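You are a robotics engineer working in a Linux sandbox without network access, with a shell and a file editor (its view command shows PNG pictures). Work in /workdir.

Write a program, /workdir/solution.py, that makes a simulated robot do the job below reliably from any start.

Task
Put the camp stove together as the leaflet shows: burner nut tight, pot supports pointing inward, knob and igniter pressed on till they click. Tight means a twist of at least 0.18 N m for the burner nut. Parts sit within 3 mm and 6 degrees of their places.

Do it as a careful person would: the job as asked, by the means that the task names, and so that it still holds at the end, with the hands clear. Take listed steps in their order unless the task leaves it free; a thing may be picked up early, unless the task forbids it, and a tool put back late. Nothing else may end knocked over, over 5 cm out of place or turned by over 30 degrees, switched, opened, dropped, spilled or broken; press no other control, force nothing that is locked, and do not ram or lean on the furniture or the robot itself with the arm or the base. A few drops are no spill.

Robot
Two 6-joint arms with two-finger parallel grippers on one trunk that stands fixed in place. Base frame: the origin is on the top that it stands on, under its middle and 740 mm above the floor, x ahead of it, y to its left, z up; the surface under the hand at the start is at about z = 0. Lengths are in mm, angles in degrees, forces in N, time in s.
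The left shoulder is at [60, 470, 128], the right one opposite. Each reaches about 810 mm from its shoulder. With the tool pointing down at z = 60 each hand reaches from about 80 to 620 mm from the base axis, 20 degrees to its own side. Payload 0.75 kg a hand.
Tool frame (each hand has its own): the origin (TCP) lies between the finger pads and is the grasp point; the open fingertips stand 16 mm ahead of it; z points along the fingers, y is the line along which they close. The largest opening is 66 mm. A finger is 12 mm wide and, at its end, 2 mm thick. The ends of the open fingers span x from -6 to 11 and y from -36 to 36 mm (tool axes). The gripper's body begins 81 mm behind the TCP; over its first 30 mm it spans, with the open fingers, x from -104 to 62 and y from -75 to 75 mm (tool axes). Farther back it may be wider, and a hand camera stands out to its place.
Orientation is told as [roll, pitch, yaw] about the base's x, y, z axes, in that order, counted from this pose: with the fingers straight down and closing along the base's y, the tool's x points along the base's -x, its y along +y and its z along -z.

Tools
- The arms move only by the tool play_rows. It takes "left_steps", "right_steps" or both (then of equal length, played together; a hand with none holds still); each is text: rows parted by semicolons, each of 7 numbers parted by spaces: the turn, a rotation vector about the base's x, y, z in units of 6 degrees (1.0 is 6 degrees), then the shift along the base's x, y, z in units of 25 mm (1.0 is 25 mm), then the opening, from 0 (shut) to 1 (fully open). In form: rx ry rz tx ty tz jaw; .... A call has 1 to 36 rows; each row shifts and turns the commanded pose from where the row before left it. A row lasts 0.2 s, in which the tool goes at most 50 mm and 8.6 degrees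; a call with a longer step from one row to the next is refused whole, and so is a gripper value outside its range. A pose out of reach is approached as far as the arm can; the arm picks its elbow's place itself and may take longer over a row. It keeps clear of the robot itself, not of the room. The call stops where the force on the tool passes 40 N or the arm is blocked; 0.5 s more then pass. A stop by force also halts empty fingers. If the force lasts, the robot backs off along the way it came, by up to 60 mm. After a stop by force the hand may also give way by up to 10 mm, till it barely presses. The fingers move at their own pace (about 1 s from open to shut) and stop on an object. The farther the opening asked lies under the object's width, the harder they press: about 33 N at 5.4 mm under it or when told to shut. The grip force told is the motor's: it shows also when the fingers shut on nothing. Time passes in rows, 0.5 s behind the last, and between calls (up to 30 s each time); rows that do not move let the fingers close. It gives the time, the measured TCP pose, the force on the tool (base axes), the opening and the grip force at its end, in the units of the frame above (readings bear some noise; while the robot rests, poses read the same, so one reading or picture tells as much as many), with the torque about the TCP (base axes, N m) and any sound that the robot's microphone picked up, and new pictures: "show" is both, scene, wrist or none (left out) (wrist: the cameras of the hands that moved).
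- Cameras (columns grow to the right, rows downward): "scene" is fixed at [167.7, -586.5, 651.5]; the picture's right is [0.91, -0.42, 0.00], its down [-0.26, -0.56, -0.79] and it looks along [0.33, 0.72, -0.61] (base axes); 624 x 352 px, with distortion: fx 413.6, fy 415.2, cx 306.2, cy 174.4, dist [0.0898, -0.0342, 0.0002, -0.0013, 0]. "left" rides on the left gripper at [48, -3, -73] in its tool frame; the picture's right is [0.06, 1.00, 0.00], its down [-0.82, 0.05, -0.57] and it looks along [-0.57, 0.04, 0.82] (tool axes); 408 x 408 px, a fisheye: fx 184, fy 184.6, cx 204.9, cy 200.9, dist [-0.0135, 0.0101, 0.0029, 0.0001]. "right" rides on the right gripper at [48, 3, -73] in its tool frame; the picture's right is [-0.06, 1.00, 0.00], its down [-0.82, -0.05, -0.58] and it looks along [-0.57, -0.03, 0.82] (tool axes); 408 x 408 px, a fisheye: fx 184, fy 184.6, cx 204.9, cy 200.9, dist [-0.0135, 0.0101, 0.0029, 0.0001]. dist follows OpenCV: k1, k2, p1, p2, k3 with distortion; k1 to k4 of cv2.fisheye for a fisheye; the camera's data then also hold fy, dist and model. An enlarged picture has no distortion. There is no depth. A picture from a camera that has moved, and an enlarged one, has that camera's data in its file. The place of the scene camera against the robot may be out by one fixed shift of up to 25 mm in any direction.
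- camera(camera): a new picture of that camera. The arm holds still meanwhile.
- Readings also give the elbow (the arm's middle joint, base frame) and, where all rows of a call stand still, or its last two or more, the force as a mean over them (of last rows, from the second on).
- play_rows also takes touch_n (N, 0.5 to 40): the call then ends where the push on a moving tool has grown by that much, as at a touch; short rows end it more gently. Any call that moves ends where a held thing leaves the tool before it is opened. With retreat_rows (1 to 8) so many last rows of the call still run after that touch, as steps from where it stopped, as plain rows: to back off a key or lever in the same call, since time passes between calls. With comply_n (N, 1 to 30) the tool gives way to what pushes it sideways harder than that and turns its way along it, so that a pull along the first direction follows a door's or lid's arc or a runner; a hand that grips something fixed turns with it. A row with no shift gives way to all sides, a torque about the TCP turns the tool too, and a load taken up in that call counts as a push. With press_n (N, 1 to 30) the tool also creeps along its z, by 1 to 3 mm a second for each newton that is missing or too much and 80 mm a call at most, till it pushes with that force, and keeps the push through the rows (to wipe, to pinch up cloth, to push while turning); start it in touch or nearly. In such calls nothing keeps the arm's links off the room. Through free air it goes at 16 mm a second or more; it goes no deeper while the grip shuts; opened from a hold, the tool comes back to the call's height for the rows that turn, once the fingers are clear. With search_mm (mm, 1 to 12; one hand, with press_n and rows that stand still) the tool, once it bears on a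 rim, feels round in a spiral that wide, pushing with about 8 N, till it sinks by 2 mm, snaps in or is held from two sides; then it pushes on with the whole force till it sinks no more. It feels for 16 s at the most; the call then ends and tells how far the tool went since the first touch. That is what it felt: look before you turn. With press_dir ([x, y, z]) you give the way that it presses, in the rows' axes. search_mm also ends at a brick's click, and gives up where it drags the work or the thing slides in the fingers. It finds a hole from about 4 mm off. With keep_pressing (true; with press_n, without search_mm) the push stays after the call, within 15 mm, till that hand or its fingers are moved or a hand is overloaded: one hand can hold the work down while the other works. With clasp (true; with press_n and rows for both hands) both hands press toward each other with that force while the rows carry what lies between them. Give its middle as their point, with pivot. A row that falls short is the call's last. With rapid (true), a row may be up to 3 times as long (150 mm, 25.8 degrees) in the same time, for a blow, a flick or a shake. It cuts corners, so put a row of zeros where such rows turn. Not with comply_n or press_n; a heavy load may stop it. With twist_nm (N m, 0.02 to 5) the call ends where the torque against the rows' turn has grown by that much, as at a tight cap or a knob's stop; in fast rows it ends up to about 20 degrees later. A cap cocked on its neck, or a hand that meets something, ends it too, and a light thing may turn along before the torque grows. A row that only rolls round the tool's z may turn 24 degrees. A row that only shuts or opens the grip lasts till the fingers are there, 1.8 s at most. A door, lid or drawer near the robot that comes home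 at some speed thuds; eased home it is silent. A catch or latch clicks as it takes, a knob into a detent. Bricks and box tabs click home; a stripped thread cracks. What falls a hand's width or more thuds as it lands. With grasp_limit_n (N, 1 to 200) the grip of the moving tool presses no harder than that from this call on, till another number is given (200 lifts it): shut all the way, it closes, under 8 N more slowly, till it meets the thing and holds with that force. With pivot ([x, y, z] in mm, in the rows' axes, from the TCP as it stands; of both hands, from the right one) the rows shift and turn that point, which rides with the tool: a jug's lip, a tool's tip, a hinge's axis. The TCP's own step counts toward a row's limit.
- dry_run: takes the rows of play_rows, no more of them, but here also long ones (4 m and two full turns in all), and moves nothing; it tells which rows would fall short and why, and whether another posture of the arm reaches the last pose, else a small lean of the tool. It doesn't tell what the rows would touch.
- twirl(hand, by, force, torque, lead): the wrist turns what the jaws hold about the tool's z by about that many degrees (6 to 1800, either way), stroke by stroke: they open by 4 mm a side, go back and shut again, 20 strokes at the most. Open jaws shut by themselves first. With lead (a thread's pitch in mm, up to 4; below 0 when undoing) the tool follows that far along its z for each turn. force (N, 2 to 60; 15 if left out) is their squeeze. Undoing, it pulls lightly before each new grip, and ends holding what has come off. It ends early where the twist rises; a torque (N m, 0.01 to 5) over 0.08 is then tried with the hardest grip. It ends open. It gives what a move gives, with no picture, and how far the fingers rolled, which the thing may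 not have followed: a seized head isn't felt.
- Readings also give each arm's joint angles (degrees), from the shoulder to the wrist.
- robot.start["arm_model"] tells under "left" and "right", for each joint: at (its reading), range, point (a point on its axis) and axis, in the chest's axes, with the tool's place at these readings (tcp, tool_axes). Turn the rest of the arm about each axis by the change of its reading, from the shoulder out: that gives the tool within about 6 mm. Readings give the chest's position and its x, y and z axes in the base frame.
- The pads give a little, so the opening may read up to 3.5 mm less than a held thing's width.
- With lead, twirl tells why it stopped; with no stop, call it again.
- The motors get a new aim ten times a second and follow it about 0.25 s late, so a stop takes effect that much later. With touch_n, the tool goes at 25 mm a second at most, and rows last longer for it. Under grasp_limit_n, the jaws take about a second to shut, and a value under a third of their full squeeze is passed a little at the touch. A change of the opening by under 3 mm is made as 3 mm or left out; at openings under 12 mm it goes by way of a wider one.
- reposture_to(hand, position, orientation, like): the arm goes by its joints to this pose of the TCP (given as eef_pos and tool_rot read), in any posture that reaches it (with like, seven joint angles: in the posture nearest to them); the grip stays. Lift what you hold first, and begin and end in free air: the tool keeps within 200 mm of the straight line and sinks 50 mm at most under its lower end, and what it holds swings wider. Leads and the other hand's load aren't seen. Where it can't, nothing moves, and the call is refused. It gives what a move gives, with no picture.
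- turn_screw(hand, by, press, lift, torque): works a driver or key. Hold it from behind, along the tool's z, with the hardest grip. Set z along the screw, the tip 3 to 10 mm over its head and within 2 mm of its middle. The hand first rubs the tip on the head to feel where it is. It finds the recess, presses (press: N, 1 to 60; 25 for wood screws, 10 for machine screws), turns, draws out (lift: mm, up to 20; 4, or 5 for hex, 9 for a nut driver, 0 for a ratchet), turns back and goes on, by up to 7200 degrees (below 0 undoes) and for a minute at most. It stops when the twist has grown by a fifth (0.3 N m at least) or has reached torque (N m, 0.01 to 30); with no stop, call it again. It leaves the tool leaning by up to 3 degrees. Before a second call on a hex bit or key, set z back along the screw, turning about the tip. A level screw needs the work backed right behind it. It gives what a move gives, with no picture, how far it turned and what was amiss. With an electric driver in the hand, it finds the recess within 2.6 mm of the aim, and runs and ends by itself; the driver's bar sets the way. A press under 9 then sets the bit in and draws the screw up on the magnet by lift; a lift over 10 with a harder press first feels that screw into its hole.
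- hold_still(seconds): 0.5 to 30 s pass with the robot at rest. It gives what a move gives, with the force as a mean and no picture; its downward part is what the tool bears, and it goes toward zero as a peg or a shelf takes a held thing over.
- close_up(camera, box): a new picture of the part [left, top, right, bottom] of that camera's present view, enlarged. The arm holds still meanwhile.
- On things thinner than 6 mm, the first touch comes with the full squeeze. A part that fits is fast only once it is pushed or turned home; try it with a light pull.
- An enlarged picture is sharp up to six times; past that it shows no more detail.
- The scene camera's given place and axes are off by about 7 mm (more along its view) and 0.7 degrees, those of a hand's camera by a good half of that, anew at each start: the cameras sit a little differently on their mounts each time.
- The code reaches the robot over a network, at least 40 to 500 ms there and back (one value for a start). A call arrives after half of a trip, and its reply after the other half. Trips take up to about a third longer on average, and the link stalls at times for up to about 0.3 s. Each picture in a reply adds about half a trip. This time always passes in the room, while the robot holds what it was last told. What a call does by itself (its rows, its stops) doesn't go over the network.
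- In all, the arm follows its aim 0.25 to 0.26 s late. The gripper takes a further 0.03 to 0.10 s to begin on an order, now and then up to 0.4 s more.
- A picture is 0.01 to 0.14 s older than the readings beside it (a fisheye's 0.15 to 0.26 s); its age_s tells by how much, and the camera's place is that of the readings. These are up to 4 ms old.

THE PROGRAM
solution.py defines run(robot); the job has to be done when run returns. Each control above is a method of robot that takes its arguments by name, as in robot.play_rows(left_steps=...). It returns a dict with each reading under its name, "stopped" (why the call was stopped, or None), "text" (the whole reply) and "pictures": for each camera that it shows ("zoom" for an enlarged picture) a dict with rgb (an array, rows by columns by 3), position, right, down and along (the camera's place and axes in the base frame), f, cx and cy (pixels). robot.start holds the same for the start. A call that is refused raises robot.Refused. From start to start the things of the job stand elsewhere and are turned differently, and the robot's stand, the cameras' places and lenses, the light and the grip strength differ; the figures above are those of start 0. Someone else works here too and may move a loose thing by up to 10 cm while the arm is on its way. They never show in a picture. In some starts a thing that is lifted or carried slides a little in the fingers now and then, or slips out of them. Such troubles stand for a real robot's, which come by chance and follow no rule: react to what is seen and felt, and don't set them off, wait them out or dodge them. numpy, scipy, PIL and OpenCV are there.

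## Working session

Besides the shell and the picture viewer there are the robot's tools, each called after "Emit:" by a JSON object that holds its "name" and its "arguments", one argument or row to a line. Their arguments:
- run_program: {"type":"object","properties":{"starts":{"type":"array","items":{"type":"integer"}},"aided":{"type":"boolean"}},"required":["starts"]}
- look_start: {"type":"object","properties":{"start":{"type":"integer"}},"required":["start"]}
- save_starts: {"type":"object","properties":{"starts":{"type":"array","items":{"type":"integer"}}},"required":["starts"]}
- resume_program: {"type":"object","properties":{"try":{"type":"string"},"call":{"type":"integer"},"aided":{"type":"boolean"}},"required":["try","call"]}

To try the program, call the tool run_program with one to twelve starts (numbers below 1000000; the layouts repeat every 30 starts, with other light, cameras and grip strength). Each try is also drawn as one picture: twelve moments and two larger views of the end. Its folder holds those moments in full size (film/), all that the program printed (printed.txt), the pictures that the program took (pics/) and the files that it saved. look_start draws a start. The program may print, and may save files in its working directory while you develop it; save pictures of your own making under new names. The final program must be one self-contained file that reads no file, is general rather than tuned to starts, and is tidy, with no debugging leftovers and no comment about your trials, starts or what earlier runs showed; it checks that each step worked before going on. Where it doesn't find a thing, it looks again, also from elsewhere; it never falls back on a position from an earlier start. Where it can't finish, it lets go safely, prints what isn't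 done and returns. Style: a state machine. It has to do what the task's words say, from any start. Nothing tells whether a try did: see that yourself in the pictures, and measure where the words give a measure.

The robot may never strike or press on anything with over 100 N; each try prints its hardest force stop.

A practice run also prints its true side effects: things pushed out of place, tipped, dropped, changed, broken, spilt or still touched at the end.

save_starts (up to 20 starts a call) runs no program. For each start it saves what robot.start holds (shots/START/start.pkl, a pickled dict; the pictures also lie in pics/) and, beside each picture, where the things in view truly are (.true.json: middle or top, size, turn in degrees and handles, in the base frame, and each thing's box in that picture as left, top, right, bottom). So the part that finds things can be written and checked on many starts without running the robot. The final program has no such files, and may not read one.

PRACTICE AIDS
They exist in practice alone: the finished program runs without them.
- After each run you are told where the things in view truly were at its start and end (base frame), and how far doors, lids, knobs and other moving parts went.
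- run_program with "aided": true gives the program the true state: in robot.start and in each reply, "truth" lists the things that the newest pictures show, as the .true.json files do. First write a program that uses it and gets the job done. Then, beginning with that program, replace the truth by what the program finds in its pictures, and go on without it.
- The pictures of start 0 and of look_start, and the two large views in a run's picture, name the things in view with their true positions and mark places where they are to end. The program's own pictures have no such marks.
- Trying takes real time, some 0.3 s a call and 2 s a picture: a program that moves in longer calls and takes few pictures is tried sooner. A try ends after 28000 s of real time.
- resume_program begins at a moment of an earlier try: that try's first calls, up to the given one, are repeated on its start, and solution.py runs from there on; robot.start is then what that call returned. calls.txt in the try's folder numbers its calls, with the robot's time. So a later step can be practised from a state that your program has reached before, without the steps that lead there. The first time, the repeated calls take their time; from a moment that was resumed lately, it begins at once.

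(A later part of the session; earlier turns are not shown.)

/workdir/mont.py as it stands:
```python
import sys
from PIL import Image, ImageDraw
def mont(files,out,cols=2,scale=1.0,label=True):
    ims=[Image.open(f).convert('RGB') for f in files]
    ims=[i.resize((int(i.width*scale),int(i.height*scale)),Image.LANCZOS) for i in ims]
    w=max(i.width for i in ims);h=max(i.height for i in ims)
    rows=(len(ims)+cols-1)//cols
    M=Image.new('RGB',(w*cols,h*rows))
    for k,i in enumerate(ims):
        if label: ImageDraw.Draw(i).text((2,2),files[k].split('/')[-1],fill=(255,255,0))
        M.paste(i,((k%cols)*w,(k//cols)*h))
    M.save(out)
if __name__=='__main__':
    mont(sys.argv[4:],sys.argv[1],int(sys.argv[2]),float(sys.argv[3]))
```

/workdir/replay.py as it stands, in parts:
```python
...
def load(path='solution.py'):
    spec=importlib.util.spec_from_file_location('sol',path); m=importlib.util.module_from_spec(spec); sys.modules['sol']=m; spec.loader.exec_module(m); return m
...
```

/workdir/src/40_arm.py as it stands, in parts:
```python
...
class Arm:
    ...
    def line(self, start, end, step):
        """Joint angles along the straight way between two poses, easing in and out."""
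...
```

```bash
cd /workdir && cat src/30_vision.py src/40_arm.py
```

```text
# ------------------------------------------------------------------ vision

TABLE_COLOUR = np.array([1.0, 0.9, 0.75], np.float32)


def camera_pose(picture):
    pose = shift(*picture["position"])
    axes = np.array([picture["right"], picture["down"], picture["along"]], float).T
    pose[:3, :3] = Rotation.from_matrix(axes).as_matrix()
    return pose


def lens_pixels(picture, points):
    """Where points of the camera's frame show in a picture."""
    centre = np.array([picture["cx"], picture["cy"]])
    if picture.get("model") != "fisheye":
        return centre + picture["f"] * points[..., :2] / np.maximum(points[..., 2:], 1e-3)
    off = np.maximum(length(points[..., :2]), 1e-9)
    angle = np.arctan2(off, points[..., 2])
    bent = angle * np.polyval(np.r_[picture["dist"][::-1], 1], angle ** 2)
    return centre + points[..., :2] * (bent / off)[..., None] * (picture["f"], picture["fy"])


def wood_colour(rgb):
    """The table's colour in a picture, or None if too little of it shows."""
    pixels = cv2.blur(rgb.astype(np.float32), (3, 3))[::3, ::3].reshape(-1, 3) + 1
    red, green, blue = pixels.T
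    wood = (red > 70) & (red < 252) & (np.abs(green / red - 0.9) < 0.08) & (np.abs(blue / red - 0.76) < 0.12)
    return np.median(pixels[wood], axis=0) if wood.mean() > 0.12 else None


@dataclass
class Match:
    """A shape laid over a picture."""
    pose: np.ndarray
    share: float        # of its visible edge samples, those that were found
    found: int
    spread: np.ndarray  # covariance of the pose, in its own frame


class View:
    """A hand camera's picture, balanced on the table's colour, with the camera's true place."""

    def __init__(self, picture, arm):
        self.picture = picture
        self.joints = backward(arm.shoulder, camera_pose(picture) @ inverse(arm.told_mount))
        self.arm = arm
        self.width = arm.width
        self.colour = picture["rgb"].astype(np.float32) * (TABLE_COLOUR / arm.wood)
        self.smooth = cv2.GaussianBlur(self.colour, (0, 0), 0.8)
        self.size = np.array(self.colour.shape[1::-1])

    @property
    def tool(self):
        return self.arm.pose_at(self.joints)

    @property
    def camera(self):
        return self.tool @ self.arm.mount

    def eye_in(self, pose):
        return carry(inverse(pose), origin(self.camera))

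    def pixels(self, pose, points):
        return lens_pixels(self.picture, carry(inverse(self.camera) @ pose, points))

    def shows(self, pose, points, blockers=()):
        """Which points of a thing are in the picture and behind neither a finger nor a blocker."""
        pixels = self.pixels(pose, points)
        seen = ((pixels > 3) & (pixels < self.size - 4)).all(-1)
        seen &= ~behind_fingers(carry(inverse(self.tool) @ pose, points), origin(self.arm.mount), self.width)
        for place, radius, low, high in blockers:
            seen &= ~behind_cylinder(carry(inverse(place) @ pose, points), self.eye_in(place), radius, low, high)
        return seen

    def colour_at(self, pose, points):
        """The median colour of those of the points that show, or None."""
        points = np.asarray(points, float)
        pixels = np.rint(self.pixels(pose, points[self.shows(pose, points)])).astype(int)
        return np.median(self.smooth[pixels[:, 1], pixels[:, 0]], axis=0) if len(pixels) else None

    def _normals(self, pose, edges):
        """The samples' pixels, and the directions across their edges toward the inner side."""
        here, ahead, inner = self.pixels(pose, edges[:, :3] + 0.1 * np.stack([0 * edges[:, :3], edges[:, 3:6],
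                                                                              edges[:, 6:9]]))
        normals = unit(ahead - here)[:, ::-1] * (-1, 1)
        return here, normals * np.where(((inner - here) * normals).sum(1) < 0, -1, 1)[:, None]

    @staticmethod
    def _strength(step, contrast):
        return np.where(contrast.any(-1), (step * contrast).sum(-1), length(step))

    def _candidates(self, pose, edges, reach, yaws):
        """The few poses within reach (along the pose's axes) at which the edges fit roughly."""
        middle = edges[:, :3].mean(0)
        eye = self.eye_in(pose)
        distance = length(eye - middle)
        sight = unit(eye - middle)
        across = unit(np.cross(sight, (0.1, 0.2, 1.0)))
        axes = np.array([across, np.cross(sight, across), sight])
        pixel = 1 / length(np.diff(self.pixels(pose, [middle, middle + across]), axis=0))[0]
        blur = np.clip(max(reach) / pixel / 16, 1.5, 4.0)
        step = 1.3 * blur * pixel
        steps = step * np.array([1, 1, min(8.0, 0.7 * distance / length(edges[:, :3] - middle).max())])
        counts = (np.abs(axes) @ reach / steps).astype(int)
        grid = np.stack(np.meshgrid(*[s * np.arange(-n, n + 1) for s, n in zip(steps, counts)]), -1).reshape(-1, 3) @ axes
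        grid = grid[(np.abs(grid) <= np.array(reach) + step).all(1)].astype(np.float32)
        soft = cv2.GaussianBlur(self.colour, (0, 0), blur)
        slope_y, slope_x = (np.pad(s * 2.5 * blur, ((1, 1), (1, 1), (0, 0))) for s in np.gradient(soft, axis=(0, 1)))
        few = edges[::1 + len(edges) // 130]
        contrast = few[:, 9:].astype(np.float32)
        found = []
        for yaw in yaws:
            turned = pose @ shift(*middle) @ about_z(yaw) @ shift(*-middle)
            normals = self._normals(turned, few)[1].astype(np.float32)
            for some in np.array_split(grid, 1 + len(grid) // 3000):
                pixels = np.rint(self.pixels(turned, few[:, :3] + some[:, None])) + 1
                x, y = np.clip(pixels, 0, self.size + 1).astype(int).transpose(2, 0, 1)
                rise = slope_x[y, x] * normals[:, :1] + slope_y[y, x] * normals[:, 1:]
                score = np.tanh(self._strength(rise, contrast) / 0.3).sum(1)
                found += [(score[i], turned, some[i]) for i in np.argsort(-score)[:12]]
        chosen = []
        for _, turned, move in sorted(found, key=lambda item: -item[0]):
            if len(chosen) < 4 and all(np.abs(axes @ (move - other) / steps).max() > 1.5 for _, other in chosen):
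                chosen.append((turned, move))
        return [turned @ shift(*move) for turned, move in chosen], 2 * blur

    def _trace(self, pose, edges, reach):
        """For each sample, the nearest strong edge within reach (pixels) across it."""
        pixels, normals = self._normals(pose, edges)
        offsets = np.arange(-np.ceil(reach) - 1.5, np.ceil(reach) + 1.6, 0.5)
        x, y = (pixels[:, None] + offsets[:, None] * normals[:, None]).transpose(2, 0, 1)
        profile = np.stack([map_coordinates(self.smooth[..., c], [y, x], order=1, mode="nearest") for c in range(3)], -1)
        strength = self._strength(profile[:, 4:] - profile[:, :-4], edges[:, None, 9:])
        before, peak, after, offsets = strength[:, :-2], strength[:, 1:-1], strength[:, 2:], offsets[3:-3]
        worth = np.where((peak >= before) & (peak > after) & (peak > 0.045), np.sqrt(np.abs(peak)), 0)
        best = (np.arange(len(edges)), (worth * np.exp(-(offsets / reach) ** 2)).argmax(1))
        fine = 0.25 * (before - after)[best] / np.minimum((before - 2 * peak + after)[best], -1e-9)
        ok = worth[best] > 0
        return ok, (pixels + (offsets[best[1]] + np.where(ok, fine, 0))[:, None] * normals)[ok], normals[ok]

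    def _refine(self, pose, outline, expected, doubt, reach):
        """Draws the outline onto the picture's edges, held to the expected pose by its doubt."""
        nudges = [from_vector(1e-3 * axis) for axis in np.eye(6)]
        prior = np.diag(1 / np.square(doubt))
        for span in (reach, 0.7 * reach, 0.5 * reach, 2.5, 2.0):
            span = max(span, 2.0)
            edges = outline(pose)
            if len(edges) < 12:
                return None
            ok, marks, normals = self._trace(pose, edges, span)
            points = edges[ok, :3]
            for _ in range(3):
                moved = np.stack([points] + [carry(nudge, points) for nudge in nudges])
                gaps = ((self.pixels(pose, moved) - marks) * normals).sum(-1)
                jacobian = (gaps[1:] - gaps[0]).T / 1e-3
                weights = 1 / (1 + (gaps[0] / (0.3 * span)) ** 2) / (0.5 * span) ** 2
                information = jacobian.T @ (weights[:, None] * jacobian)
                pull = jacobian.T @ (weights * gaps[0]) + prior @ to_vector(inverse(expected) @ pose)
                pose = pose @ from_vector(-np.linalg.solve(information + prior, pull))
        found = np.exp(-(gaps[0] / 1.3) ** 2).sum()
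        return Match(pose, found / len(edges), int(found), np.linalg.inv(information + 1e-4 * np.eye(6)))

    def match(self, expected, edges_from, reach, doubt, yaws=(0,), blockers=None):
        """Finds a shape near its expected pose; edges_from(eye) gives its edges in its own frame.

        reach is how far it is sought along its axes, doubt how far each of its three turns
        and three shifts may be off. Without blockers, not even the fingers hide it.
        """
        def outline(pose):
            edges = edges_from(self.eye_in(pose))
            return edges if blockers is None else edges[self.shows(pose, edges[:, :3], blockers)]

        if len(outline(expected)) < 12:
            return None
        starts, span = self._candidates(expected, outline(expected), reach, yaws)
        matches = [self._refine(start, outline, expected, np.array(doubt, float), span) for start in starts]
        return max(filter(None, matches), key=lambda match: match.share * match.found, default=None)


# -------------------------------------------------------------------- arms

# How far each joint's command must lead before friction lets the joint move.
STICTION = np.array([0.08, 0.60, 0.27, 0.11, 0.13, 0.09])
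FINGERTIPS = shift(TIP_X, 0, TIP_Z)


class Link:
    """The way to the robot; it keeps the newest readings."""

    def __init__(self, robot):
        self.robot = robot
        self.readings = dict(robot.start)

    def call(self, control, **arguments):
        try:
            reply = getattr(self.robot, control)(**arguments)
        except self.robot.Refused as refusal:
            raise Trouble(f"{control} was refused: {refusal}") from refusal
        self.readings.update(reply)
        return reply


class Arm:
    """One arm. Its poses are true ones: the readings, put right by what its camera has seen."""

    def __init__(self, link, side):
        self.link, self.side = link, side
        start = link.robot.start
        self.shoulder = np.add(start["arm_model"][side]["point"][1], start["chest position"])
        self.sign = np.sign(self.shoulder[1])
        self.lens = start["pictures"][side]
        self.told_mount = inverse(self._read_pose()) @ camera_pose(self.lens)
        self.fingers_mount = self.mount = self.told_mount
        self.offsets = np.zeros(6)
        self.aim = self.joints
        self.jaw = self.width
        self.wood = np.array([195.0, 175.0, 146.0], np.float32)
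        self.balance(self.lens)

    def _read_pose(self):
        pose = shift(*self.link.readings[self.side + "_eef_pos"])
        pose[:3, :3] = Rotation.from_euler("xyz", self.link.readings[self.side + "_tool_rot"], degrees=True).as_matrix()
        return pose @ about_y(180)

    @property
    def joints(self):
        return backward(self.shoulder, self._read_pose())

    @property
    def width(self):
        return self.link.readings[self.side + "_width"]

    @property
    def pose(self):
        return self.pose_at(self.joints)

    def pose_at(self, joints):
        return forward(self.shoulder, joints + self.offsets)

    def joints_for(self, pose):
        return backward(self.shoulder, pose) - self.offsets

    def slack(self, pose):
        """How far the joint nearest to its limit is from it at this pose; below 0 it is out of reach."""
        joints = self.joints_for(pose)
        return min((joints - JOINT_LOW).min(), (JOINT_HIGH - joints).min())

    def azimuth(self, point):
        return bearing(np.asarray(point)[:2] - self.shoulder[:2])

    # Moving

    def _rows(self, aims):
        """The rows that take the command through these joint angles, cut to the allowed size."""
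        rows, last = [], self.aim
        for aim in aims:
            a, b = forward(self.shoulder, last), forward(self.shoulder, aim)
            pieces = 1 + int(max(length(to_vector(b @ inverse(a))[:3]) / 8.0, length(origin(b) - origin(a)) / 45))
            for k in range(1, pieces + 1):
                b = forward(self.shoulder, last + (aim - last) * k / pieces)
                numbers = np.r_[to_vector(b @ inverse(a))[:3] / 6, (origin(b) - origin(a)) / 25, self.jaw / OPENING]
                rows.append(" ".join(f"{number:.4f}" for number in numbers))
                a = b
            last = aim
        return rows

    def command(self, aims, **options):
        """Plays commanded joint angles and gives the reply."""
        rows = self._rows(aims)
        self.aim = np.array(aims[-1])
        for first in range(0, len(rows), 36):
            reply = self.link.call("play_rows", **{self.side + "_steps": ";".join(rows[first:first + 36])}, **options)
            if reply["stopped"] or "out of reach" in reply["text"]:
                self.aim = self.joints
                break
        return reply

    def follow(self, path, rest=1, touching=False, **options):
        """Moves through joint angles, each joint's command leading by its friction."""
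        before = self.joints
        lead = np.clip(self.aim - before, -STICTION, STICTION)
        aims, last = [], before
        for k, joints in enumerate(path):
            ahead = path[min(k + 1, len(path) - 1)] - last
            lead = np.where(np.abs(ahead) > 0.04, np.sign(ahead) * STICTION, lead)
            aims.append(joints + lead)
            last = joints
        reply = self.command(aims + aims[-1:] * rest, **options)
        if not touching:
            if reply["stopped"] or "out of reach" in reply["text"]:
                raise Trouble(f"the {self.side} arm was held up ({reply['stopped'] or 'out of reach'})")
            now = self.joints
            moved = (now - before) * np.sign(lead) > 0.12
            self.aim = now + np.where(moved, np.sign(lead) * STICTION, np.clip(self.aim - now, -STICTION, STICTION))
        return reply

    def line(self, start, end, step):
        """Joint angles along the straight way between two poses, easing in and out."""
        turn, move = to_vector(end @ inverse(start))[:3], origin(end) - origin(start)
        count = 1 + int(1.3 * max(length(move) / step, length(turn) / 6))
        share = np.arange(1, count + 1) / count
        share = 0.4 * share + 0.6 * share ** 2 * (3 - 2 * share)
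        return [self.joints_for(shift(*origin(start) + s * move) @ from_vector(np.r_[s * turn, 0, 0, 0])
                                @ shift(*-origin(start)) @ start) for s in share]

    def swing(self, start, end):
        """Joint angles along the joints' own straight way between two poses."""
        first, last = self.joints_for(start), self.joints_for(end)
        count = 1 + int(max(np.abs(last - first).max() / 7, length(origin(end) - origin(start)) / 32))
        return [first + (last - first) * k / count for k in range(1, count + 1)]

    def glide(self, pose, step=15.0, **options):
        return self.follow(self.line(self.pose, pose, step), **options)

    def settle(self, pose, point=FINGERTIPS, across=0.6, height=1.2, tries=4):
        """Corrects the hand till a point of it is where it would be at the pose; tells if it is."""
        for attempt in range(tries + 1):
            miss = origin(self.pose @ point) - origin(pose @ point)
            if length(miss[:2]) < across and abs(miss[2]) < height:
                return True
            if attempt < tries:
                self.follow([self.joints_for(pose)], rest=2)
        return False

    def set_jaw(self, width):
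        self.jaw = float(np.clip(width, 0, OPENING))
        self.command([self.aim] * 2)

    # Seeing

    def balance(self, picture):
        wood = wood_colour(picture["rgb"])
        if wood is not None:
            self.wood = wood

    def look(self):
        picture = self.link.call("camera", camera=self.side)["pictures"][self.side]
        self.balance(picture)
        return View(picture, self)

    def look_at(self, points, margin=0.0):
        """An enlarged picture that takes in these points and a margin round them."""
        local = carry(inverse(self.pose @ self.mount), np.atleast_2d(points))
        pixels = lens_pixels(self.lens, local)
        extra = self.lens["f"] * np.arctan(margin / length(local))[:, None]
        low, high = (pixels - extra).min(0), (pixels + extra).max(0)
        middle, half = (low + high) / 2, np.maximum((high - low) / 2, 22)
        low, high = np.clip(middle - half, 45, 320), np.clip(middle + half, 88, 363)
        box = [int(v) for v in np.r_[low, high]]
        return View(self.link.call("close_up", camera=self.side, box=box)["pictures"]["zoom"], self)

    def find_fingers(self):
        """Finds where the camera really sits, from how the open fingers show in it."""
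        edges = carry_edges(inverse(FINGERTIPS), finger_edges(self.width))
        view = self.look_at(carry(self.pose @ FINGERTIPS, edges[:, :3]), 12)
        expected = view.tool @ FINGERTIPS
        match = view.match(expected, lambda eye: edges, (14, 12, 14), (0.3, 0.3, 0.3, 8, 8, 8))
        if match is None or match.share < 0.6:
            return False
        self.fingers_mount = self.mount = FINGERTIPS @ inverse(match.pose) @ view.camera
        return True


class Calibration:
    """Works out the arms' joint offsets from the poses in which their cameras saw the stove."""
    DOUBT = np.r_[[1.8] * 6, [0.25] * 3, [0.3] * 3]
    LOOSENESS = np.diag(np.square([0.15, 0.15, 0.15, 0.7, 0.7, 0.7]))

    def __init__(self, arms):
        self.arms = arms
        self.errors = np.zeros((len(arms), 12))
        self.places = []      # x, y and yaw of the stove, one for each spell in which it stood still
        self.sightings = []

    def _mount(self, index, errors):
        return FINGERTIPS @ from_vector(errors[6:]) @ inverse(FINGERTIPS) @ self.arms[index].fingers_mount

    def new_spell(self, pose):
        self.places.append(np.r_[origin(pose)[:2], bearing(pose[:3, 0])])

    def add(self, view, match):
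        """Takes in a sighting of the stove and gives how far it is from the best fit."""
        whiten = np.linalg.inv(np.linalg.cholesky(match.spread + self.LOOSENESS))
        self.sightings.append((self.arms.index(view.arm), view.joints, inverse(match.pose) @ view.camera,
                               whiten, len(self.places) - 1))
        size = self.errors.size

        def misfits(x):
            errors, places = x[:size].reshape(self.errors.shape), x[size:].reshape(-1, 3)
            mounts = [self._mount(index, row) for index, row in enumerate(errors)]
            parts = [(errors / self.DOUBT).ravel()]
            for index, joints, camera_in_stove, weight, spell in self.sightings:
                camera = forward(self.arms[index].shoulder, joints + errors[index, :6]) @ mounts[index]
                parts.append(weight @ to_vector(camera_in_stove @ inverse(camera) @ standing(*places[spell])))
            return np.concatenate(parts)

        fit = least_squares(misfits, np.r_[self.errors.ravel(), np.ravel(self.places)], loss="soft_l1",
                            f_scale=2.0, xtol=1e-5, ftol=1e-4)
        self.errors, self.places = fit.x[:size].reshape(self.errors.shape), list(fit.x[size:].reshape(-1, 3))
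        for index, arm in enumerate(self.arms):
            arm.offsets, arm.mount = self.errors[index, :6], self._mount(index, self.errors[index])
        return length(fit.fun[-6:])
```

```bash
cd /workdir && cat dev/hooks.py dev/e1.py dev/e2.py replay.py lay.py; ls src
```

```text
# ---- dev hooks
import pickle as _pickle, os as _os, time as _time, traceback as _tb
np.set_printoptions(precision=2, suppress=True, linewidth=170)
DBG = {'n': 0, 'draw': _os.environ.get('DRAW'), 'robot': None}
class Recorder:
    def __init__(s, robot):
        s._r = robot; s.start = robot.start; s.Refused = robot.Refused; s.log = []; s.truth = {}; s.t = 0
        s._see(robot.start)
    def _see(s, r):
        if r.get('truth'): s.truth_list = r['truth']
        for t in r.get('truth') or []: s.truth[t['name']] = t
        s.t = r.get('time_s', s.t)
    def __getattr__(s, name):
        def f(**k):
            try: r = getattr(s._r, name)(**k)
            except s.Refused as e:
                s.log.append((name, k, ('refused', str(e)))); raise
            s._see(r); q = dict(r)
            q['pictures'] = {c: dict(p, rgb=cv2.imencode('.png', p['rgb'])[1]) for c, p in (r.get('pictures') or {}).items()} if not _os.environ.get('REPLAY') else {}
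            s.log.append((name, k, q))
            extra = [l for l in r['text'].split('\n') if not l.startswith(('left_', 'right_', 'chest', 'time_s')) and 'joints allow' not in l] if name not in ('camera', 'close_up') else []
            if extra or r['stopped']: say('   <%s>' % name, r['stopped'], ' | '.join(extra)[:400])
            return r
        return f
def say(*a):
    r = DBG['robot']; print('[%d %.0fs]' % (len(r.log), r.t) if r else '', *a)
_match = View.match
def _dmatch(self, expected, edges_from, reach, doubt, yaws=(0,), blockers=None):
    m = _match(self, expected, edges_from, reach, doubt, yaws, blockers)
    DBG['last'] = (self, expected, edges_from, reach, doubt, yaws, blockers, m)
    if DBG['draw']:
        im = cv2.resize(self.picture['rgb'], None, fx=2, fy=2, interpolation=cv2.INTER_CUBIC)
        for pose, col in ((expected, (0, 0, 255)), (m.pose if m else None, (255, 0, 255))):
            if pose is None: continue
            e = edges_from(self.eye_in(pose))
            if blockers is not None: e = e[self.shows(pose, e[:, :3], blockers)]
            for u in self.pixels(pose, e[:, :3]):
                if np.abs(u).max() < 3000: cv2.circle(im, tuple(int(round(x)) for x in (u + .5) * 2 - .5), 1 if col[0] == 0 else 2, col, -1)
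        n = len(DBG['robot'].log) if DBG['robot'] else 0
        cv2.putText(im, '%d %s' % (n, '%.2f %d' % (m.share, m.found) if m else 'none'), (8, 36), 0, 1.1, (255, 255, 0), 2)
        _os.makedirs(DBG['draw'], exist_ok=True); DBG['n'] += 1
        cv2.imwrite('%s/%04d_%03d.jpg' % (DBG['draw'], n, DBG['n']), im[..., ::-1])
    return m
View.match = _dmatch
_run = run
def run(robot):
    rec = DBG['robot'] = Recorder(robot); t0 = _time.process_time()
    try: _run(rec)
    except Exception:
        if _os.environ.get('REPLAY'): raise
        print(_tb.format_exc())
    finally:
        print('cpu %.0f s' % (_time.process_time() - t0))
        if not _os.environ.get('REPLAY'): _pickle.dump(dict(start=robot.start, log=rec.log), open('log.pkl', 'wb'))
def stove_pose(t): return standing(*t['centre'][:2],t['yaw'])@shift(0,23,0)
NAMES={'brass air collar':COLLAR,'wind guard':GUARD,'copper burner head':HEAD,'flame disc':DISC,'burner nut':NUT,'red gas knob':KNOB,'push igniter':IGNITER}
def park(a): return shift(280,430*a.sign,230)@pointing_down(a.azimuth([280,430*a.sign]))
def go(a,pose,rest=3): a.follow(a.swing(a.pose,pose),rest=rest)
def see_stove(a,stove,reach,yaws,doubt,blockers=()):
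    pts=carry(stove,stove_edges(np.array([0,0,300.]))[:,:3]); v=a.look_at(pts,reach[0]*.6)
    return v,v.match(stove,stove_edges,reach,doubt,yaws,blockers)
def setup(robot):
    link=Link(robot); arms=[Arm(link,'left'),Arm(link,'right')]
    for a in arms:
        go(a,park(a)); say('fingers',a.find_fingers(),to_vector(a.mount@inverse(a.told_mount)),origin(a.mount)-origin(a.told_mount))
    cal=Calibration(arms); stove=stove_pose(robot.truth['camp stove base']); cal.new_spell(stove)
    for a in arms:
        az=a.azimuth(origin(stove)); r=min(length((origin(stove)-a.shoulder)[:2]),530)
        for k,(dr,da,z,yaw,tilt) in enumerate(((-20,0,170,0,0),(-150,0,150,0,20),(-50,-8,160,50,0),(-50,8,190,-50,0))):
            go(a,shift(*a.shoulder[:2])@about_z(az+da)@shift(r+dr,0,z)@pointing_down(yaw,tilt))
            v,m=see_stove(a,stove,(28,28,16) if k==0 else (14,14,8),(-6,-3,0,3,6) if k==0 else (-3,0,3),(4,4,5,20,20,12))
            res=cal.add(v,m); stove=standing(*cal.places[-1])
            say(a.side,'share %.2f %d'%(m.share,m.found),'res %.1f'%res,cal.errors[arms.index(a)],cal.places[-1])
        go(a,park(a),0)
    return link,arms,cal,stove
def run(robot):
    link,arms,cal,stove=setup(robot)
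    a=arms[0]
    for name,part in NAMES.items():
        t=robot.truth[name]; a=arms[0] if t['centre'][1]>0 else arms[1]
        p=standing(*t['centre'][:2]); az=a.azimuth(origin(p))
        if part is IGNITER: p=standing(*t['centre'][:2],t['yaw'],10)@about_y(90)@shift(z=-16.5)
        for dr,z,yaw,tilt in ((-20,110,0,0),(-20,60,0,0),(-90,70,0,20)):
            T=shift(*t['centre'][:2])@about_z(az)@shift(dr,0,z)@pointing_down(yaw,tilt)
            if a.slack(T)<0: continue
            if z>100: go(a,shift(z=50)@T,0)
            go(a,T); 
            v=a.look_at(carry(p,[0,0,part.height*.6]),part.radius+18)
            m=v.match(p,lambda eye:turned_edges(part,eye),(12,12,8),(.5,.5,.01,10,10,8),blockers=())
            say(name,'%.2f %d'%(m.share,m.found),origin(m.pose),t['centre'],t['yaw'])
        T=shift(*t['centre'][:2])@about_z(az)@shift(-20,0,70)@pointing_down(0)
        if part in (COLLAR,GUARD,DISC) and a.slack(T)>0:
            for k in range(3):
                T2=shift(*np.random.default_rng(k).normal(0,4,3))@T
                a.glide(T2,rest=2); e=[origin(a.pose)-origin(T2)]
                for i in range(3): a.follow([a.joints_for(T2)],rest=2); e.append(origin(a.pose)-origin(T2))
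                T3=shift(z=-8)@T2; a.glide(T3,step=4,rest=2); e.append(origin(a.pose)-origin(T3))
                say('  settle',*[x.round(1) for x in e])
        a.glide(shift(z=90)@a.pose@shift(z=-10),rest=0)
        if part is KNOB: go(a,park(a),0)
import sys,os,pickle,cv2,importlib.util,shutil
# replay.py RUNDIR [own] : replays the recorded replies through solution.py (own: the run's own copy); overlays go to t/dbg
class End(BaseException): pass
class Fake:
    class Refused(Exception): pass
    def __init__(s,run):
        d=pickle.load(open(run+'/log.pkl','rb')); s.start=d['start']; s.log=d['log']; s.i=0
    def __getattr__(s,name):
        def f(**k):
            if s.i>=len(s.log) or s.log[s.i][0]!=name: raise End('%d: wanted %s'%(s.i,name))
            r=s.log[s.i][2]; s.i+=1
            if isinstance(r,tuple): raise s.Refused(r[1])
            r=dict(r); r['pictures']={c:dict(p,rgb=cv2.imdecode(p['rgb'],1)) for c,p in r['pictures'].items()}; return r
        return f
def load(path='solution.py'):
    spec=importlib.util.spec_from_file_location('sol',path); m=importlib.util.module_from_spec(spec); sys.modules['sol']=m; spec.loader.exec_module(m); return m
if __name__=='__main__':
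    os.environ['REPLAY']='1'; os.environ['DRAW']='t/dbg'; shutil.rmtree('t/dbg',ignore_errors=True)
    m=load(sys.argv[1]+'/solution.py' if len(sys.argv)>2 else 'solution.py')
    try: m.run(Fake(sys.argv[1]))
    except End as e: print('END',e)
import json,sys,pickle,glob
for s in map(int,sys.argv[1:]):
    seen={}
    for c in ('scene','left','right'):
        for t in json.load(open(f'shots/{s}/pics/000_{c}.true.json'))['things']:
            seen[(t['name'],tuple(t['centre']))]=t
    st=pickle.load(open(f'shots/{s}/start.pkl','rb'))
    print('start',s,st['left_eef_pos'],st['right_eef_pos'],st['chest position'],st['pictures']['scene']['position'], st['pictures']['scene']['along'])
    for k,t in sorted(seen.items()):
        print('   %-22s'%t['name'],t['centre'],t['size'],t['yaw'],t['tilt'],t['foot_top_z'])
10_geometry.py
20_shapes.py
30_vision.py
40_arm.py
```

```bash
cd /workdir && python3 lay.py 0 1 && python3 replay.py runs/006_start11 own | tail -45 && ls t/dbg
```

```text
start 0 [296.7, 191.9, 258.7] [268.1, -106.6, 274.2] [0.1, -0.0, 128.1] [ 167.7 -586.5  651.5] [ 0.3293  0.7168 -0.6146]
   brass air collar       [229.0, 30.0, 9.0] [24.0, 23.0, 18.0] 9.0 0 [0.0, 18.0]
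   burner nut             [534.0, 325.0, 6.0] [26.0, 25.0, 12.0] 3.0 0 [0.0, 12.0]
   camp stove base        [452.0, 102.0, 43.0] [160.0, 206.0, 85.0] -121.0 0 [0.0, 85.0]
   copper burner head     [503.0, -64.0, 12.0] [38.0, 36.0, 23.0] -4.0 0 [0.0, 23.0]
   flame disc             [203.0, 301.0, 5.0] [46.0, 44.0, 9.0] -80.0 0 [0.0, 9.0]
   pot support            [359.0, -166.0, 43.0] [40.0, 5.0, 74.0] 93.0 0 [6.0, 80.0]
   pot support            [363.0, -234.0, 43.0] [40.0, 5.0, 74.0] -87.0 0 [6.0, 80.0]
   pot support            [424.0, -162.0, 43.0] [40.0, 5.0, 74.0] 93.0 0 [6.0, 80.0]
   pot support            [428.0, -230.0, 43.0] [40.0, 5.0, 74.0] -87.0 0 [6.0, 80.0]
   push igniter           [302.0, -147.0, 10.0] [20.0, 20.0, 33.0] 57.0 90 [-3.0, 23.0]
   red gas knob           [480.0, 349.0, 10.0] [30.0, 30.0, 19.0] 175.0 0 [0.0, 19.0]
   slotted wooden block   [426.0, -196.0, 10.0] [150.0, 180.0, 20.0] -87.0 0 [0.0, 20.0]
   wind guard             [295.0, 286.0, 7.0] [58.0, 58.0, 13.0] -124.0 0 [0.0, 13.0]
start 1 [288.2, 7.6, 216.8] [335.3, -248.6, 242.2] [-0.1, 0.0, 128.1] [-415.3  966.7 1061.8] [ 0.4804 -0.6641 -0.5729]
   brass air collar       [421.0, 230.0, 9.0] [24.0, 23.0, 18.0] -23.0 0 [0.0, 18.0]
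   burner nut             [487.0, 81.0, 6.0] [26.0, 25.0, 12.0] -171.0 0 [0.0, 12.0]
   camp stove base        [371.0, -90.0, 43.0] [160.0, 206.0, 85.0] 98.0 0 [0.0, 85.0]
   copper burner head     [578.0, -150.0, 12.0] [38.0, 36.0, 23.0] -117.0 0 [0.0, 23.0]
   flame disc             [468.0, 142.0, 5.0] [46.0, 44.0, 9.0] 157.0 0 [0.0, 9.0]
   leaflet                [717.0, -138.0, 133.0] [420.0, 193.0, 265.0] -91.0 0 [0.0, 265.0]
   pot support            [364.0, -353.0, 43.0] [40.0, 5.0, 74.0] -94.0 0 [6.0, 80.0]
   pot support            [368.0, -285.0, 43.0] [40.0, 5.0, 74.0] 86.0 0 [6.0, 80.0]
   pot support            [429.0, -357.0, 43.0] [40.0, 5.0, 74.0] -94.0 0 [6.0, 80.0]
   pot support            [433.0, -289.0, 43.0] [40.0, 5.0, 74.0] 86.0 0 [6.0, 80.0]
   push igniter           [274.0, -286.0, 10.0] [20.0, 20.0, 33.0] -55.0 90 [-4.0, 24.0]
   red gas knob           [568.0, 158.0, 10.0] [30.0, 30.0, 19.0] -53.0 0 [0.0, 19.0]
   slotted wooden block   [431.0, -323.0, 10.0] [150.0, 180.0, 20.0] -94.0 0 [0.0, 20.0]
   wind guard             [367.0, 101.0, 7.0] [58.0, 58.0, 13.0] -114.0 0 [0.0, 13.0]
[2 3s] fingers True [ 0.21  0.01 -0.41  1.47  0.86  2.71] [1.44 0.78 2.69]
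[4 7s] fingers True [0.01 0.08 0.04 4.37 1.7  1.98] [4.27 1.75 1.91]
[6 11s] left share 0.92 240 res 0.2 [-0.    0.62 -0.67  0.71 -3.28  0.01 -0.01 -0.05  0.    0.   -0.    0.01] [346.52   0.37 -88.09]
[8 15s] left share 0.82 199 res 0.5 [ 0.    0.24 -0.03  0.77 -3.54  1.48  0.09 -0.04  0.03 -0.    0.   -0.  ] [345.85   1.14 -89.58]
[10 18s] left share 0.88 232 res 0.7 [-0.    0.25 -0.04  0.71 -3.48  1.61  0.07 -0.07  0.03 -0.05 -0.03 -0.01] [345.18   1.   -89.71]
[12 23s] left share 0.88 207 res 0.8 [ 0.    0.24 -0.04  0.7  -3.46  1.72  0.07 -0.07  0.03 -0.1  -0.05  0.01] [345.21   0.86 -89.81]
[15 32s] right share 0.91 239 res 0.2 [-0.4   0.31 -0.53  0.9  -2.88 -0.77 -0.03 -0.05 -0.01  0.   -0.    0.01] [341.89  -1.07 -90.23]
[17 36s] right share 0.80 189 res 0.9 [-0.3   0.06 -0.09  0.81 -3.06 -0.68 -0.13 -0.01 -0.01 -0.01  0.   -0.01] [341.24  -1.64 -90.26]
[19 40s] right share 0.84 187 res 0.6 [-0.3  -0.01  0.02  0.82 -3.26 -0.66 -0.08  0.12 -0.01  0.01 -0.   -0.  ] [341.4   -1.45 -90.27]
[21 45s] right share 0.87 229 res 0.7 [-0.36  0.01  0.    0.9  -3.28 -0.74 -0.05  0.18 -0.01 -0.03 -0.01  0.  ] [341.56  -1.33 -90.25]
[25 52s] brass air collar 0.82 79 [246.55 179.86   4.15] [236.0, 179.0, 9.0] -125.0
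[27 54s] brass air collar 0.84 82 [246.46 179.58   2.29] [236.0, 179.0, 9.0] -125.0
[29 56s] brass air collar 0.86 84 [244.97 182.43   2.16] [236.0, 179.0, 9.0] -125.0
[34 64s]   settle [ 0.2  2.1 -5.3] [-0.1 -0.5  2.6] [-0.8 -0.2 -1.8] [ 0.1 -0.1  1.2] [ 0.1  0.5 -0.9]
[39 70s]   settle [ 0.5 -0.2  1. ] [-0.7 -0.4 -1.5] [-0.1  0.   0.5] [-0.5  0.7  0.1] [ 0.2 -0.5  0.1]
[44 77s]   settle [ 0.5  1.  -1.7] [-0.5 -0.7  0.6] [-0.2 -0.   0.4] [ 0.7 -0.2 -0. ] [ 0.3 -0.2  0.8]
[48 83s] wind guard 0.75 139 [473.15 293.96  -1.37] [462.0, 295.0, 7.0] 63.0
[50 85s] wind guard 0.81 150 [473.28 293.74  -1.37] [462.0, 295.0, 7.0] 63.0
[52 87s] wind guard 0.82 154 [473.67 293.72  -1.89] [462.0, 295.0, 7.0] 63.0
[57 95s]   settle [-0.8 -0.7 -3.4] [-0.5  0.2 -2.6] [0.6 0.6 0.4] [ 0.5 -0.4  1.1] [-0.2 -1.2  2.1]
[62 101s]   settle [-0.4  0.5 -1.5] [0.  0.  0.3] [-0.1 -0.5  0.6] [ 0.  -0.4  0.6] [0.7 0.9 0.3]
[67 108s]   settle [-0.7 -0.1 -1.2] [ 1.1 -1.   0.1] [0.3 0.1 0.2] [-1.4  0.8 -0. ] [0.4 0.4 0.7]
[71 114s] copper burner head 0.84 99 [269.96 292.8    6.34] [261.0, 292.0, 12.0] 34.0
[73 116s] copper burner head 0.86 102 [269.93 292.46   3.53] [261.0, 292.0, 12.0] 34.0
[75 118s] copper burner head 0.82 99 [267.48 294.67   2.8 ] [261.0, 292.0, 12.0] 34.0
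[79 125s] flame disc 0.85 100 [355.09 172.65   6.17] [346.0, 172.0, 5.0] 48.0
[81 127s] flame disc 0.86 101 [354.96 172.54   4.25] [346.0, 172.0, 5.0] 48.0
[83 129s] flame disc 0.79 95 [353.   174.89   3.08] [346.0, 172.0, 5.0] 48.0
[88 137s]   settle [-0.6 -0.7 -3.9] [ 0.3  0.8 -0.1] [0.9 0.1 0.3] [-0.2 -1.  -0. ] [0.1 0.3 0.6]
[93 143s]   settle [ 0.   0.  -0.7] [ 0.  -0.   0.9] [-0.1  0.3  0.1] [-0.4  0.3 -0. ] [-0.6 -0.   1.3]
[98 150s]   settle [-0.1 -0.2 -1.7] [ 0.2 -0.8  0.3] [-0.5  0.5 -0.6] [ 0.1  0.5 -0.2] [1.  0.3 1.8]
[102 155s] burner nut 0.86 80 [419.95 119.71   4.07] [410.0, 120.0, 6.0] -40.0
[104 157s] burner nut 0.86 80 [419.98 119.63   2.35] [410.0, 120.0, 6.0] -40.0
[106 159s] burner nut 0.80 75 [417.96 121.83   1.9 ] [410.0, 120.0, 6.0] -40.0
[110 167s] red gas knob 0.89 107 [464.87  48.92  -0.68] [453.0, 51.0, 10.0] 102.0
[112 169s] red gas knob 0.87 105 [464.74  48.99  -1.17] [453.0, 51.0, 10.0] 102.0
[114 172s] red gas knob 0.73 89 [463.75  50.36  -0.8 ] [453.0, 51.0, 10.0] 102.0
[119 181s] push igniter 0.09 12 [ 310.66 -135.85   10.86] [290.0, -129.0, 10.0] 138.0
[121 183s] push igniter 0.14 17 [ 296.56 -142.68   18.34] [290.0, -129.0, 10.0] 138.0
[123 186s] push igniter 0.20 26 [ 293.53 -154.16   24.95] [290.0, -129.0, 10.0] 138.0
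cpu 8 s
0002_001.jpg
0004_002.jpg
0006_003.jpg
0008_004.jpg
0010_005.jpg
0012_006.jpg
0015_007.jpg
0017_008.jpg
0019_009.jpg
0021_010.jpg
0025_011.jpg
0027_012.jpg
0029_013.jpg
0048_014.jpg
0050_015.jpg
0052_016.jpg
0071_017.jpg
0073_018.jpg
0075_019.jpg
0079_020.jpg
0081_021.jpg
0083_022.jpg
0102_023.jpg
0104_024.jpg
0106_025.jpg
0110_026.jpg
0112_027.jpg
0114_028.jpg
0119_029.jpg
0121_030.jpg
0123_031.jpg
```

View /workdir/start0/pics/000_scene.png

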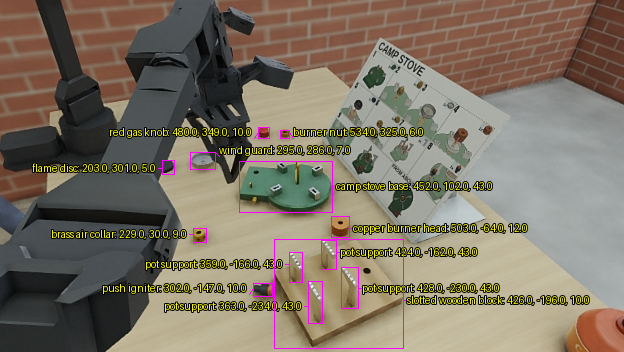

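```bash
cd /workdir && python3 mont.py t/m.png 4 0.5 t/dbg/0027_012.jpg t/dbg/0029_013.jpg t/dbg/0050_015.jpg t/dbg/0052_016.jpg t/dbg/0073_018.jpg t/dbg/0075_019.jpg t/dbg/0081_021.jpg t/dbg/0083_022.jpg t/dbg/0104_024.jpg t/dbg/0106_025.jpg t/dbg/0112_027.jpg t/dbg/0114_028.jpg t/dbg/0119_029.jpg t/dbg/0121_030.jpg t/dbg/0123_031.jpg t/dbg/0021_010.jpg
```

```text
(no output)
```

View /workdir/t/m.png

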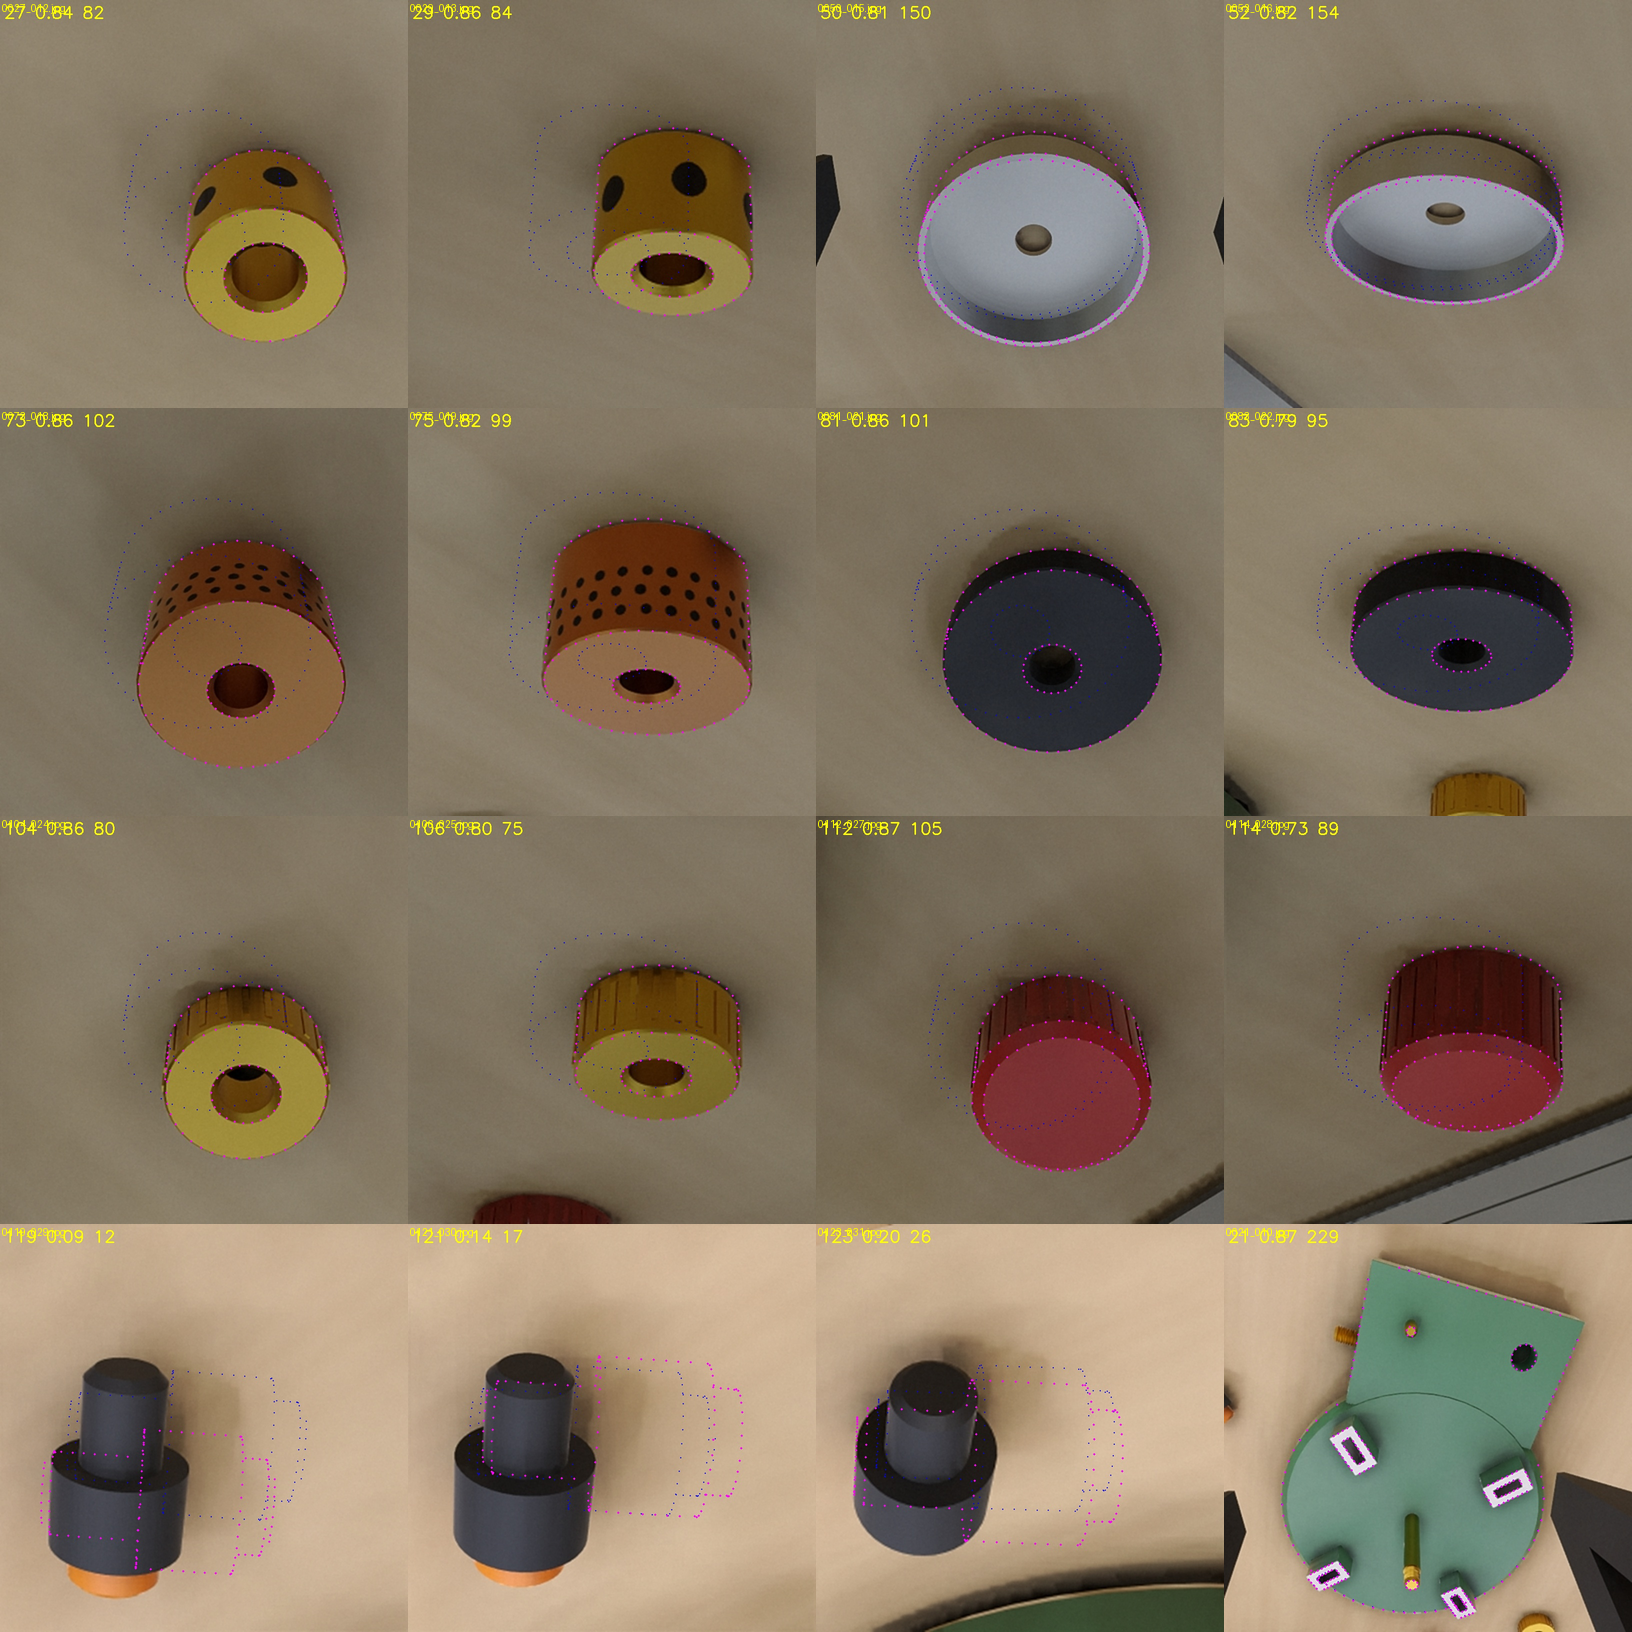

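```bash
cd /workdir && cat > maps.py <<'EOF'
import json,sys,numpy as np,cv2
def things(s):
    seen={}
    for c in ('scene','left','right'):
        for t in json.load(open(f'shots/{s}/pics/000_{c}.true.json'))['things']: seen[(t['name'],tuple(t['centre']))]=t
    return list(seen.values())
COL={'brass air collar':(0,200,220),'burner nut':(0,140,160),'copper burner head':(40,100,220),'flame disc':(60,60,60),'red gas knob':(0,0,220),'wind guard':(170,170,170),'push igniter':(200,0,200)}
def P(x,y): return (int((520-y)*.4),int((800-x)*.4))
def rect(im,c,sx,sy,yaw,col,th=1):
    a=np.radians(yaw); R=np.array([[np.cos(a),-np.sin(a)],[np.sin(a),np.cos(a)]])
    cv2.polylines(im,[np.array([P(*(np.array(c[:2])+R@[i*sx/2,j*sy/2])) for i,j in ((1,1),(1,-1),(-1,-1),(-1,1))])],True,col,th)
if __name__=='__main__':
    ims=[]
    for s in range(15):
        im=np.full((320,416,3),255,np.uint8)
        for sy in (470,-470): cv2.circle(im,P(60,sy),int(560*.4),(255,200,150),1)
        cv2.circle(im,P(0,0),12,(0,0,0),-1)
        for t in things(s):
            n,c,y=t['name'],t['centre'],t['yaw']
            if n=='camp stove base':
                d=np.array([np.cos(np.radians(y+90)),np.sin(np.radians(y+90))]); p=np.array(c[:2])+23*d
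                cv2.circle(im,P(*p),32,(0,140,0),1); cv2.circle(im,P(*p),2,(0,140,0),-1); rect(im,p-95*d,104,62,y,(0,140,0))
                print(s,'post',p.round(),'L %.0f R %.0f'%(np.hypot(*(p-[60,470])),np.hypot(*(p-[60,-470]))),'tab dir %.0f'%((y-90+180)%360-180),len(things(s)))
            elif n=='push igniter':
                cv2.circle(im,P(*c[:2]),4,COL[n],-1); cv2.line(im,P(*c[:2]),P(c[0]+40*np.cos(np.radians(y-90)),c[1]+40*np.sin(np.radians(y-90))),(0,128,255),2)
            elif n in COL: cv2.circle(im,P(*c[:2]),int(t['size'][0]*.2+.5),COL[n],-1)
            else: rect(im,c,t['size'][0],t['size'][1],y,(100,60,0))
        cv2.putText(im,str(s),(5,20),0,.7,(0,0,0),2); cv2.rectangle(im,(0,0),(415,319),(0,0,0)); ims.append(im)
    ims.append(ims[0]*0+255)
    cv2.imwrite('t/m.png',np.vstack([np.hstack(ims[i:i+4]) for i in range(0,16,4)]))
EOF
python3 maps.py
```

```text
0 post [472.  90.] L 560 R 695 tab dir 149 13
1 post [348. -93.] L 633 R 474 tab dir 8 14
2 post [181.  39.] L 447 R 523 tab dir -75 14
3 post [186.  88.] L 402 R 572 tab dir 4 14
4 post [198. 138.] L 359 R 624 tab dir -62 14
5 post [ 430. -100.] L 680 R 523 tab dir -180 14
6 post [343. -22.] L 567 R 530 tab dir -179 14
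7 post [329. -96.] L 626 R 461 tab dir 176 13
8 post [ 380. -131.] L 681 R 466 tab dir 93 14
9 post [314. -11.] L 544 R 525 tab dir -174 14
10 post [301. -56.] L 579 R 479 tab dir 177 14
11 post [330.   0.] L 542 R 542 tab dir -180 14
12 post [432. -77.] L 661 R 541 tab dir 89 14
13 post [458. -15.] L 627 R 605 tab dir 108 14
14 post [232. 102.] L 406 R 597 tab dir -163 14
```

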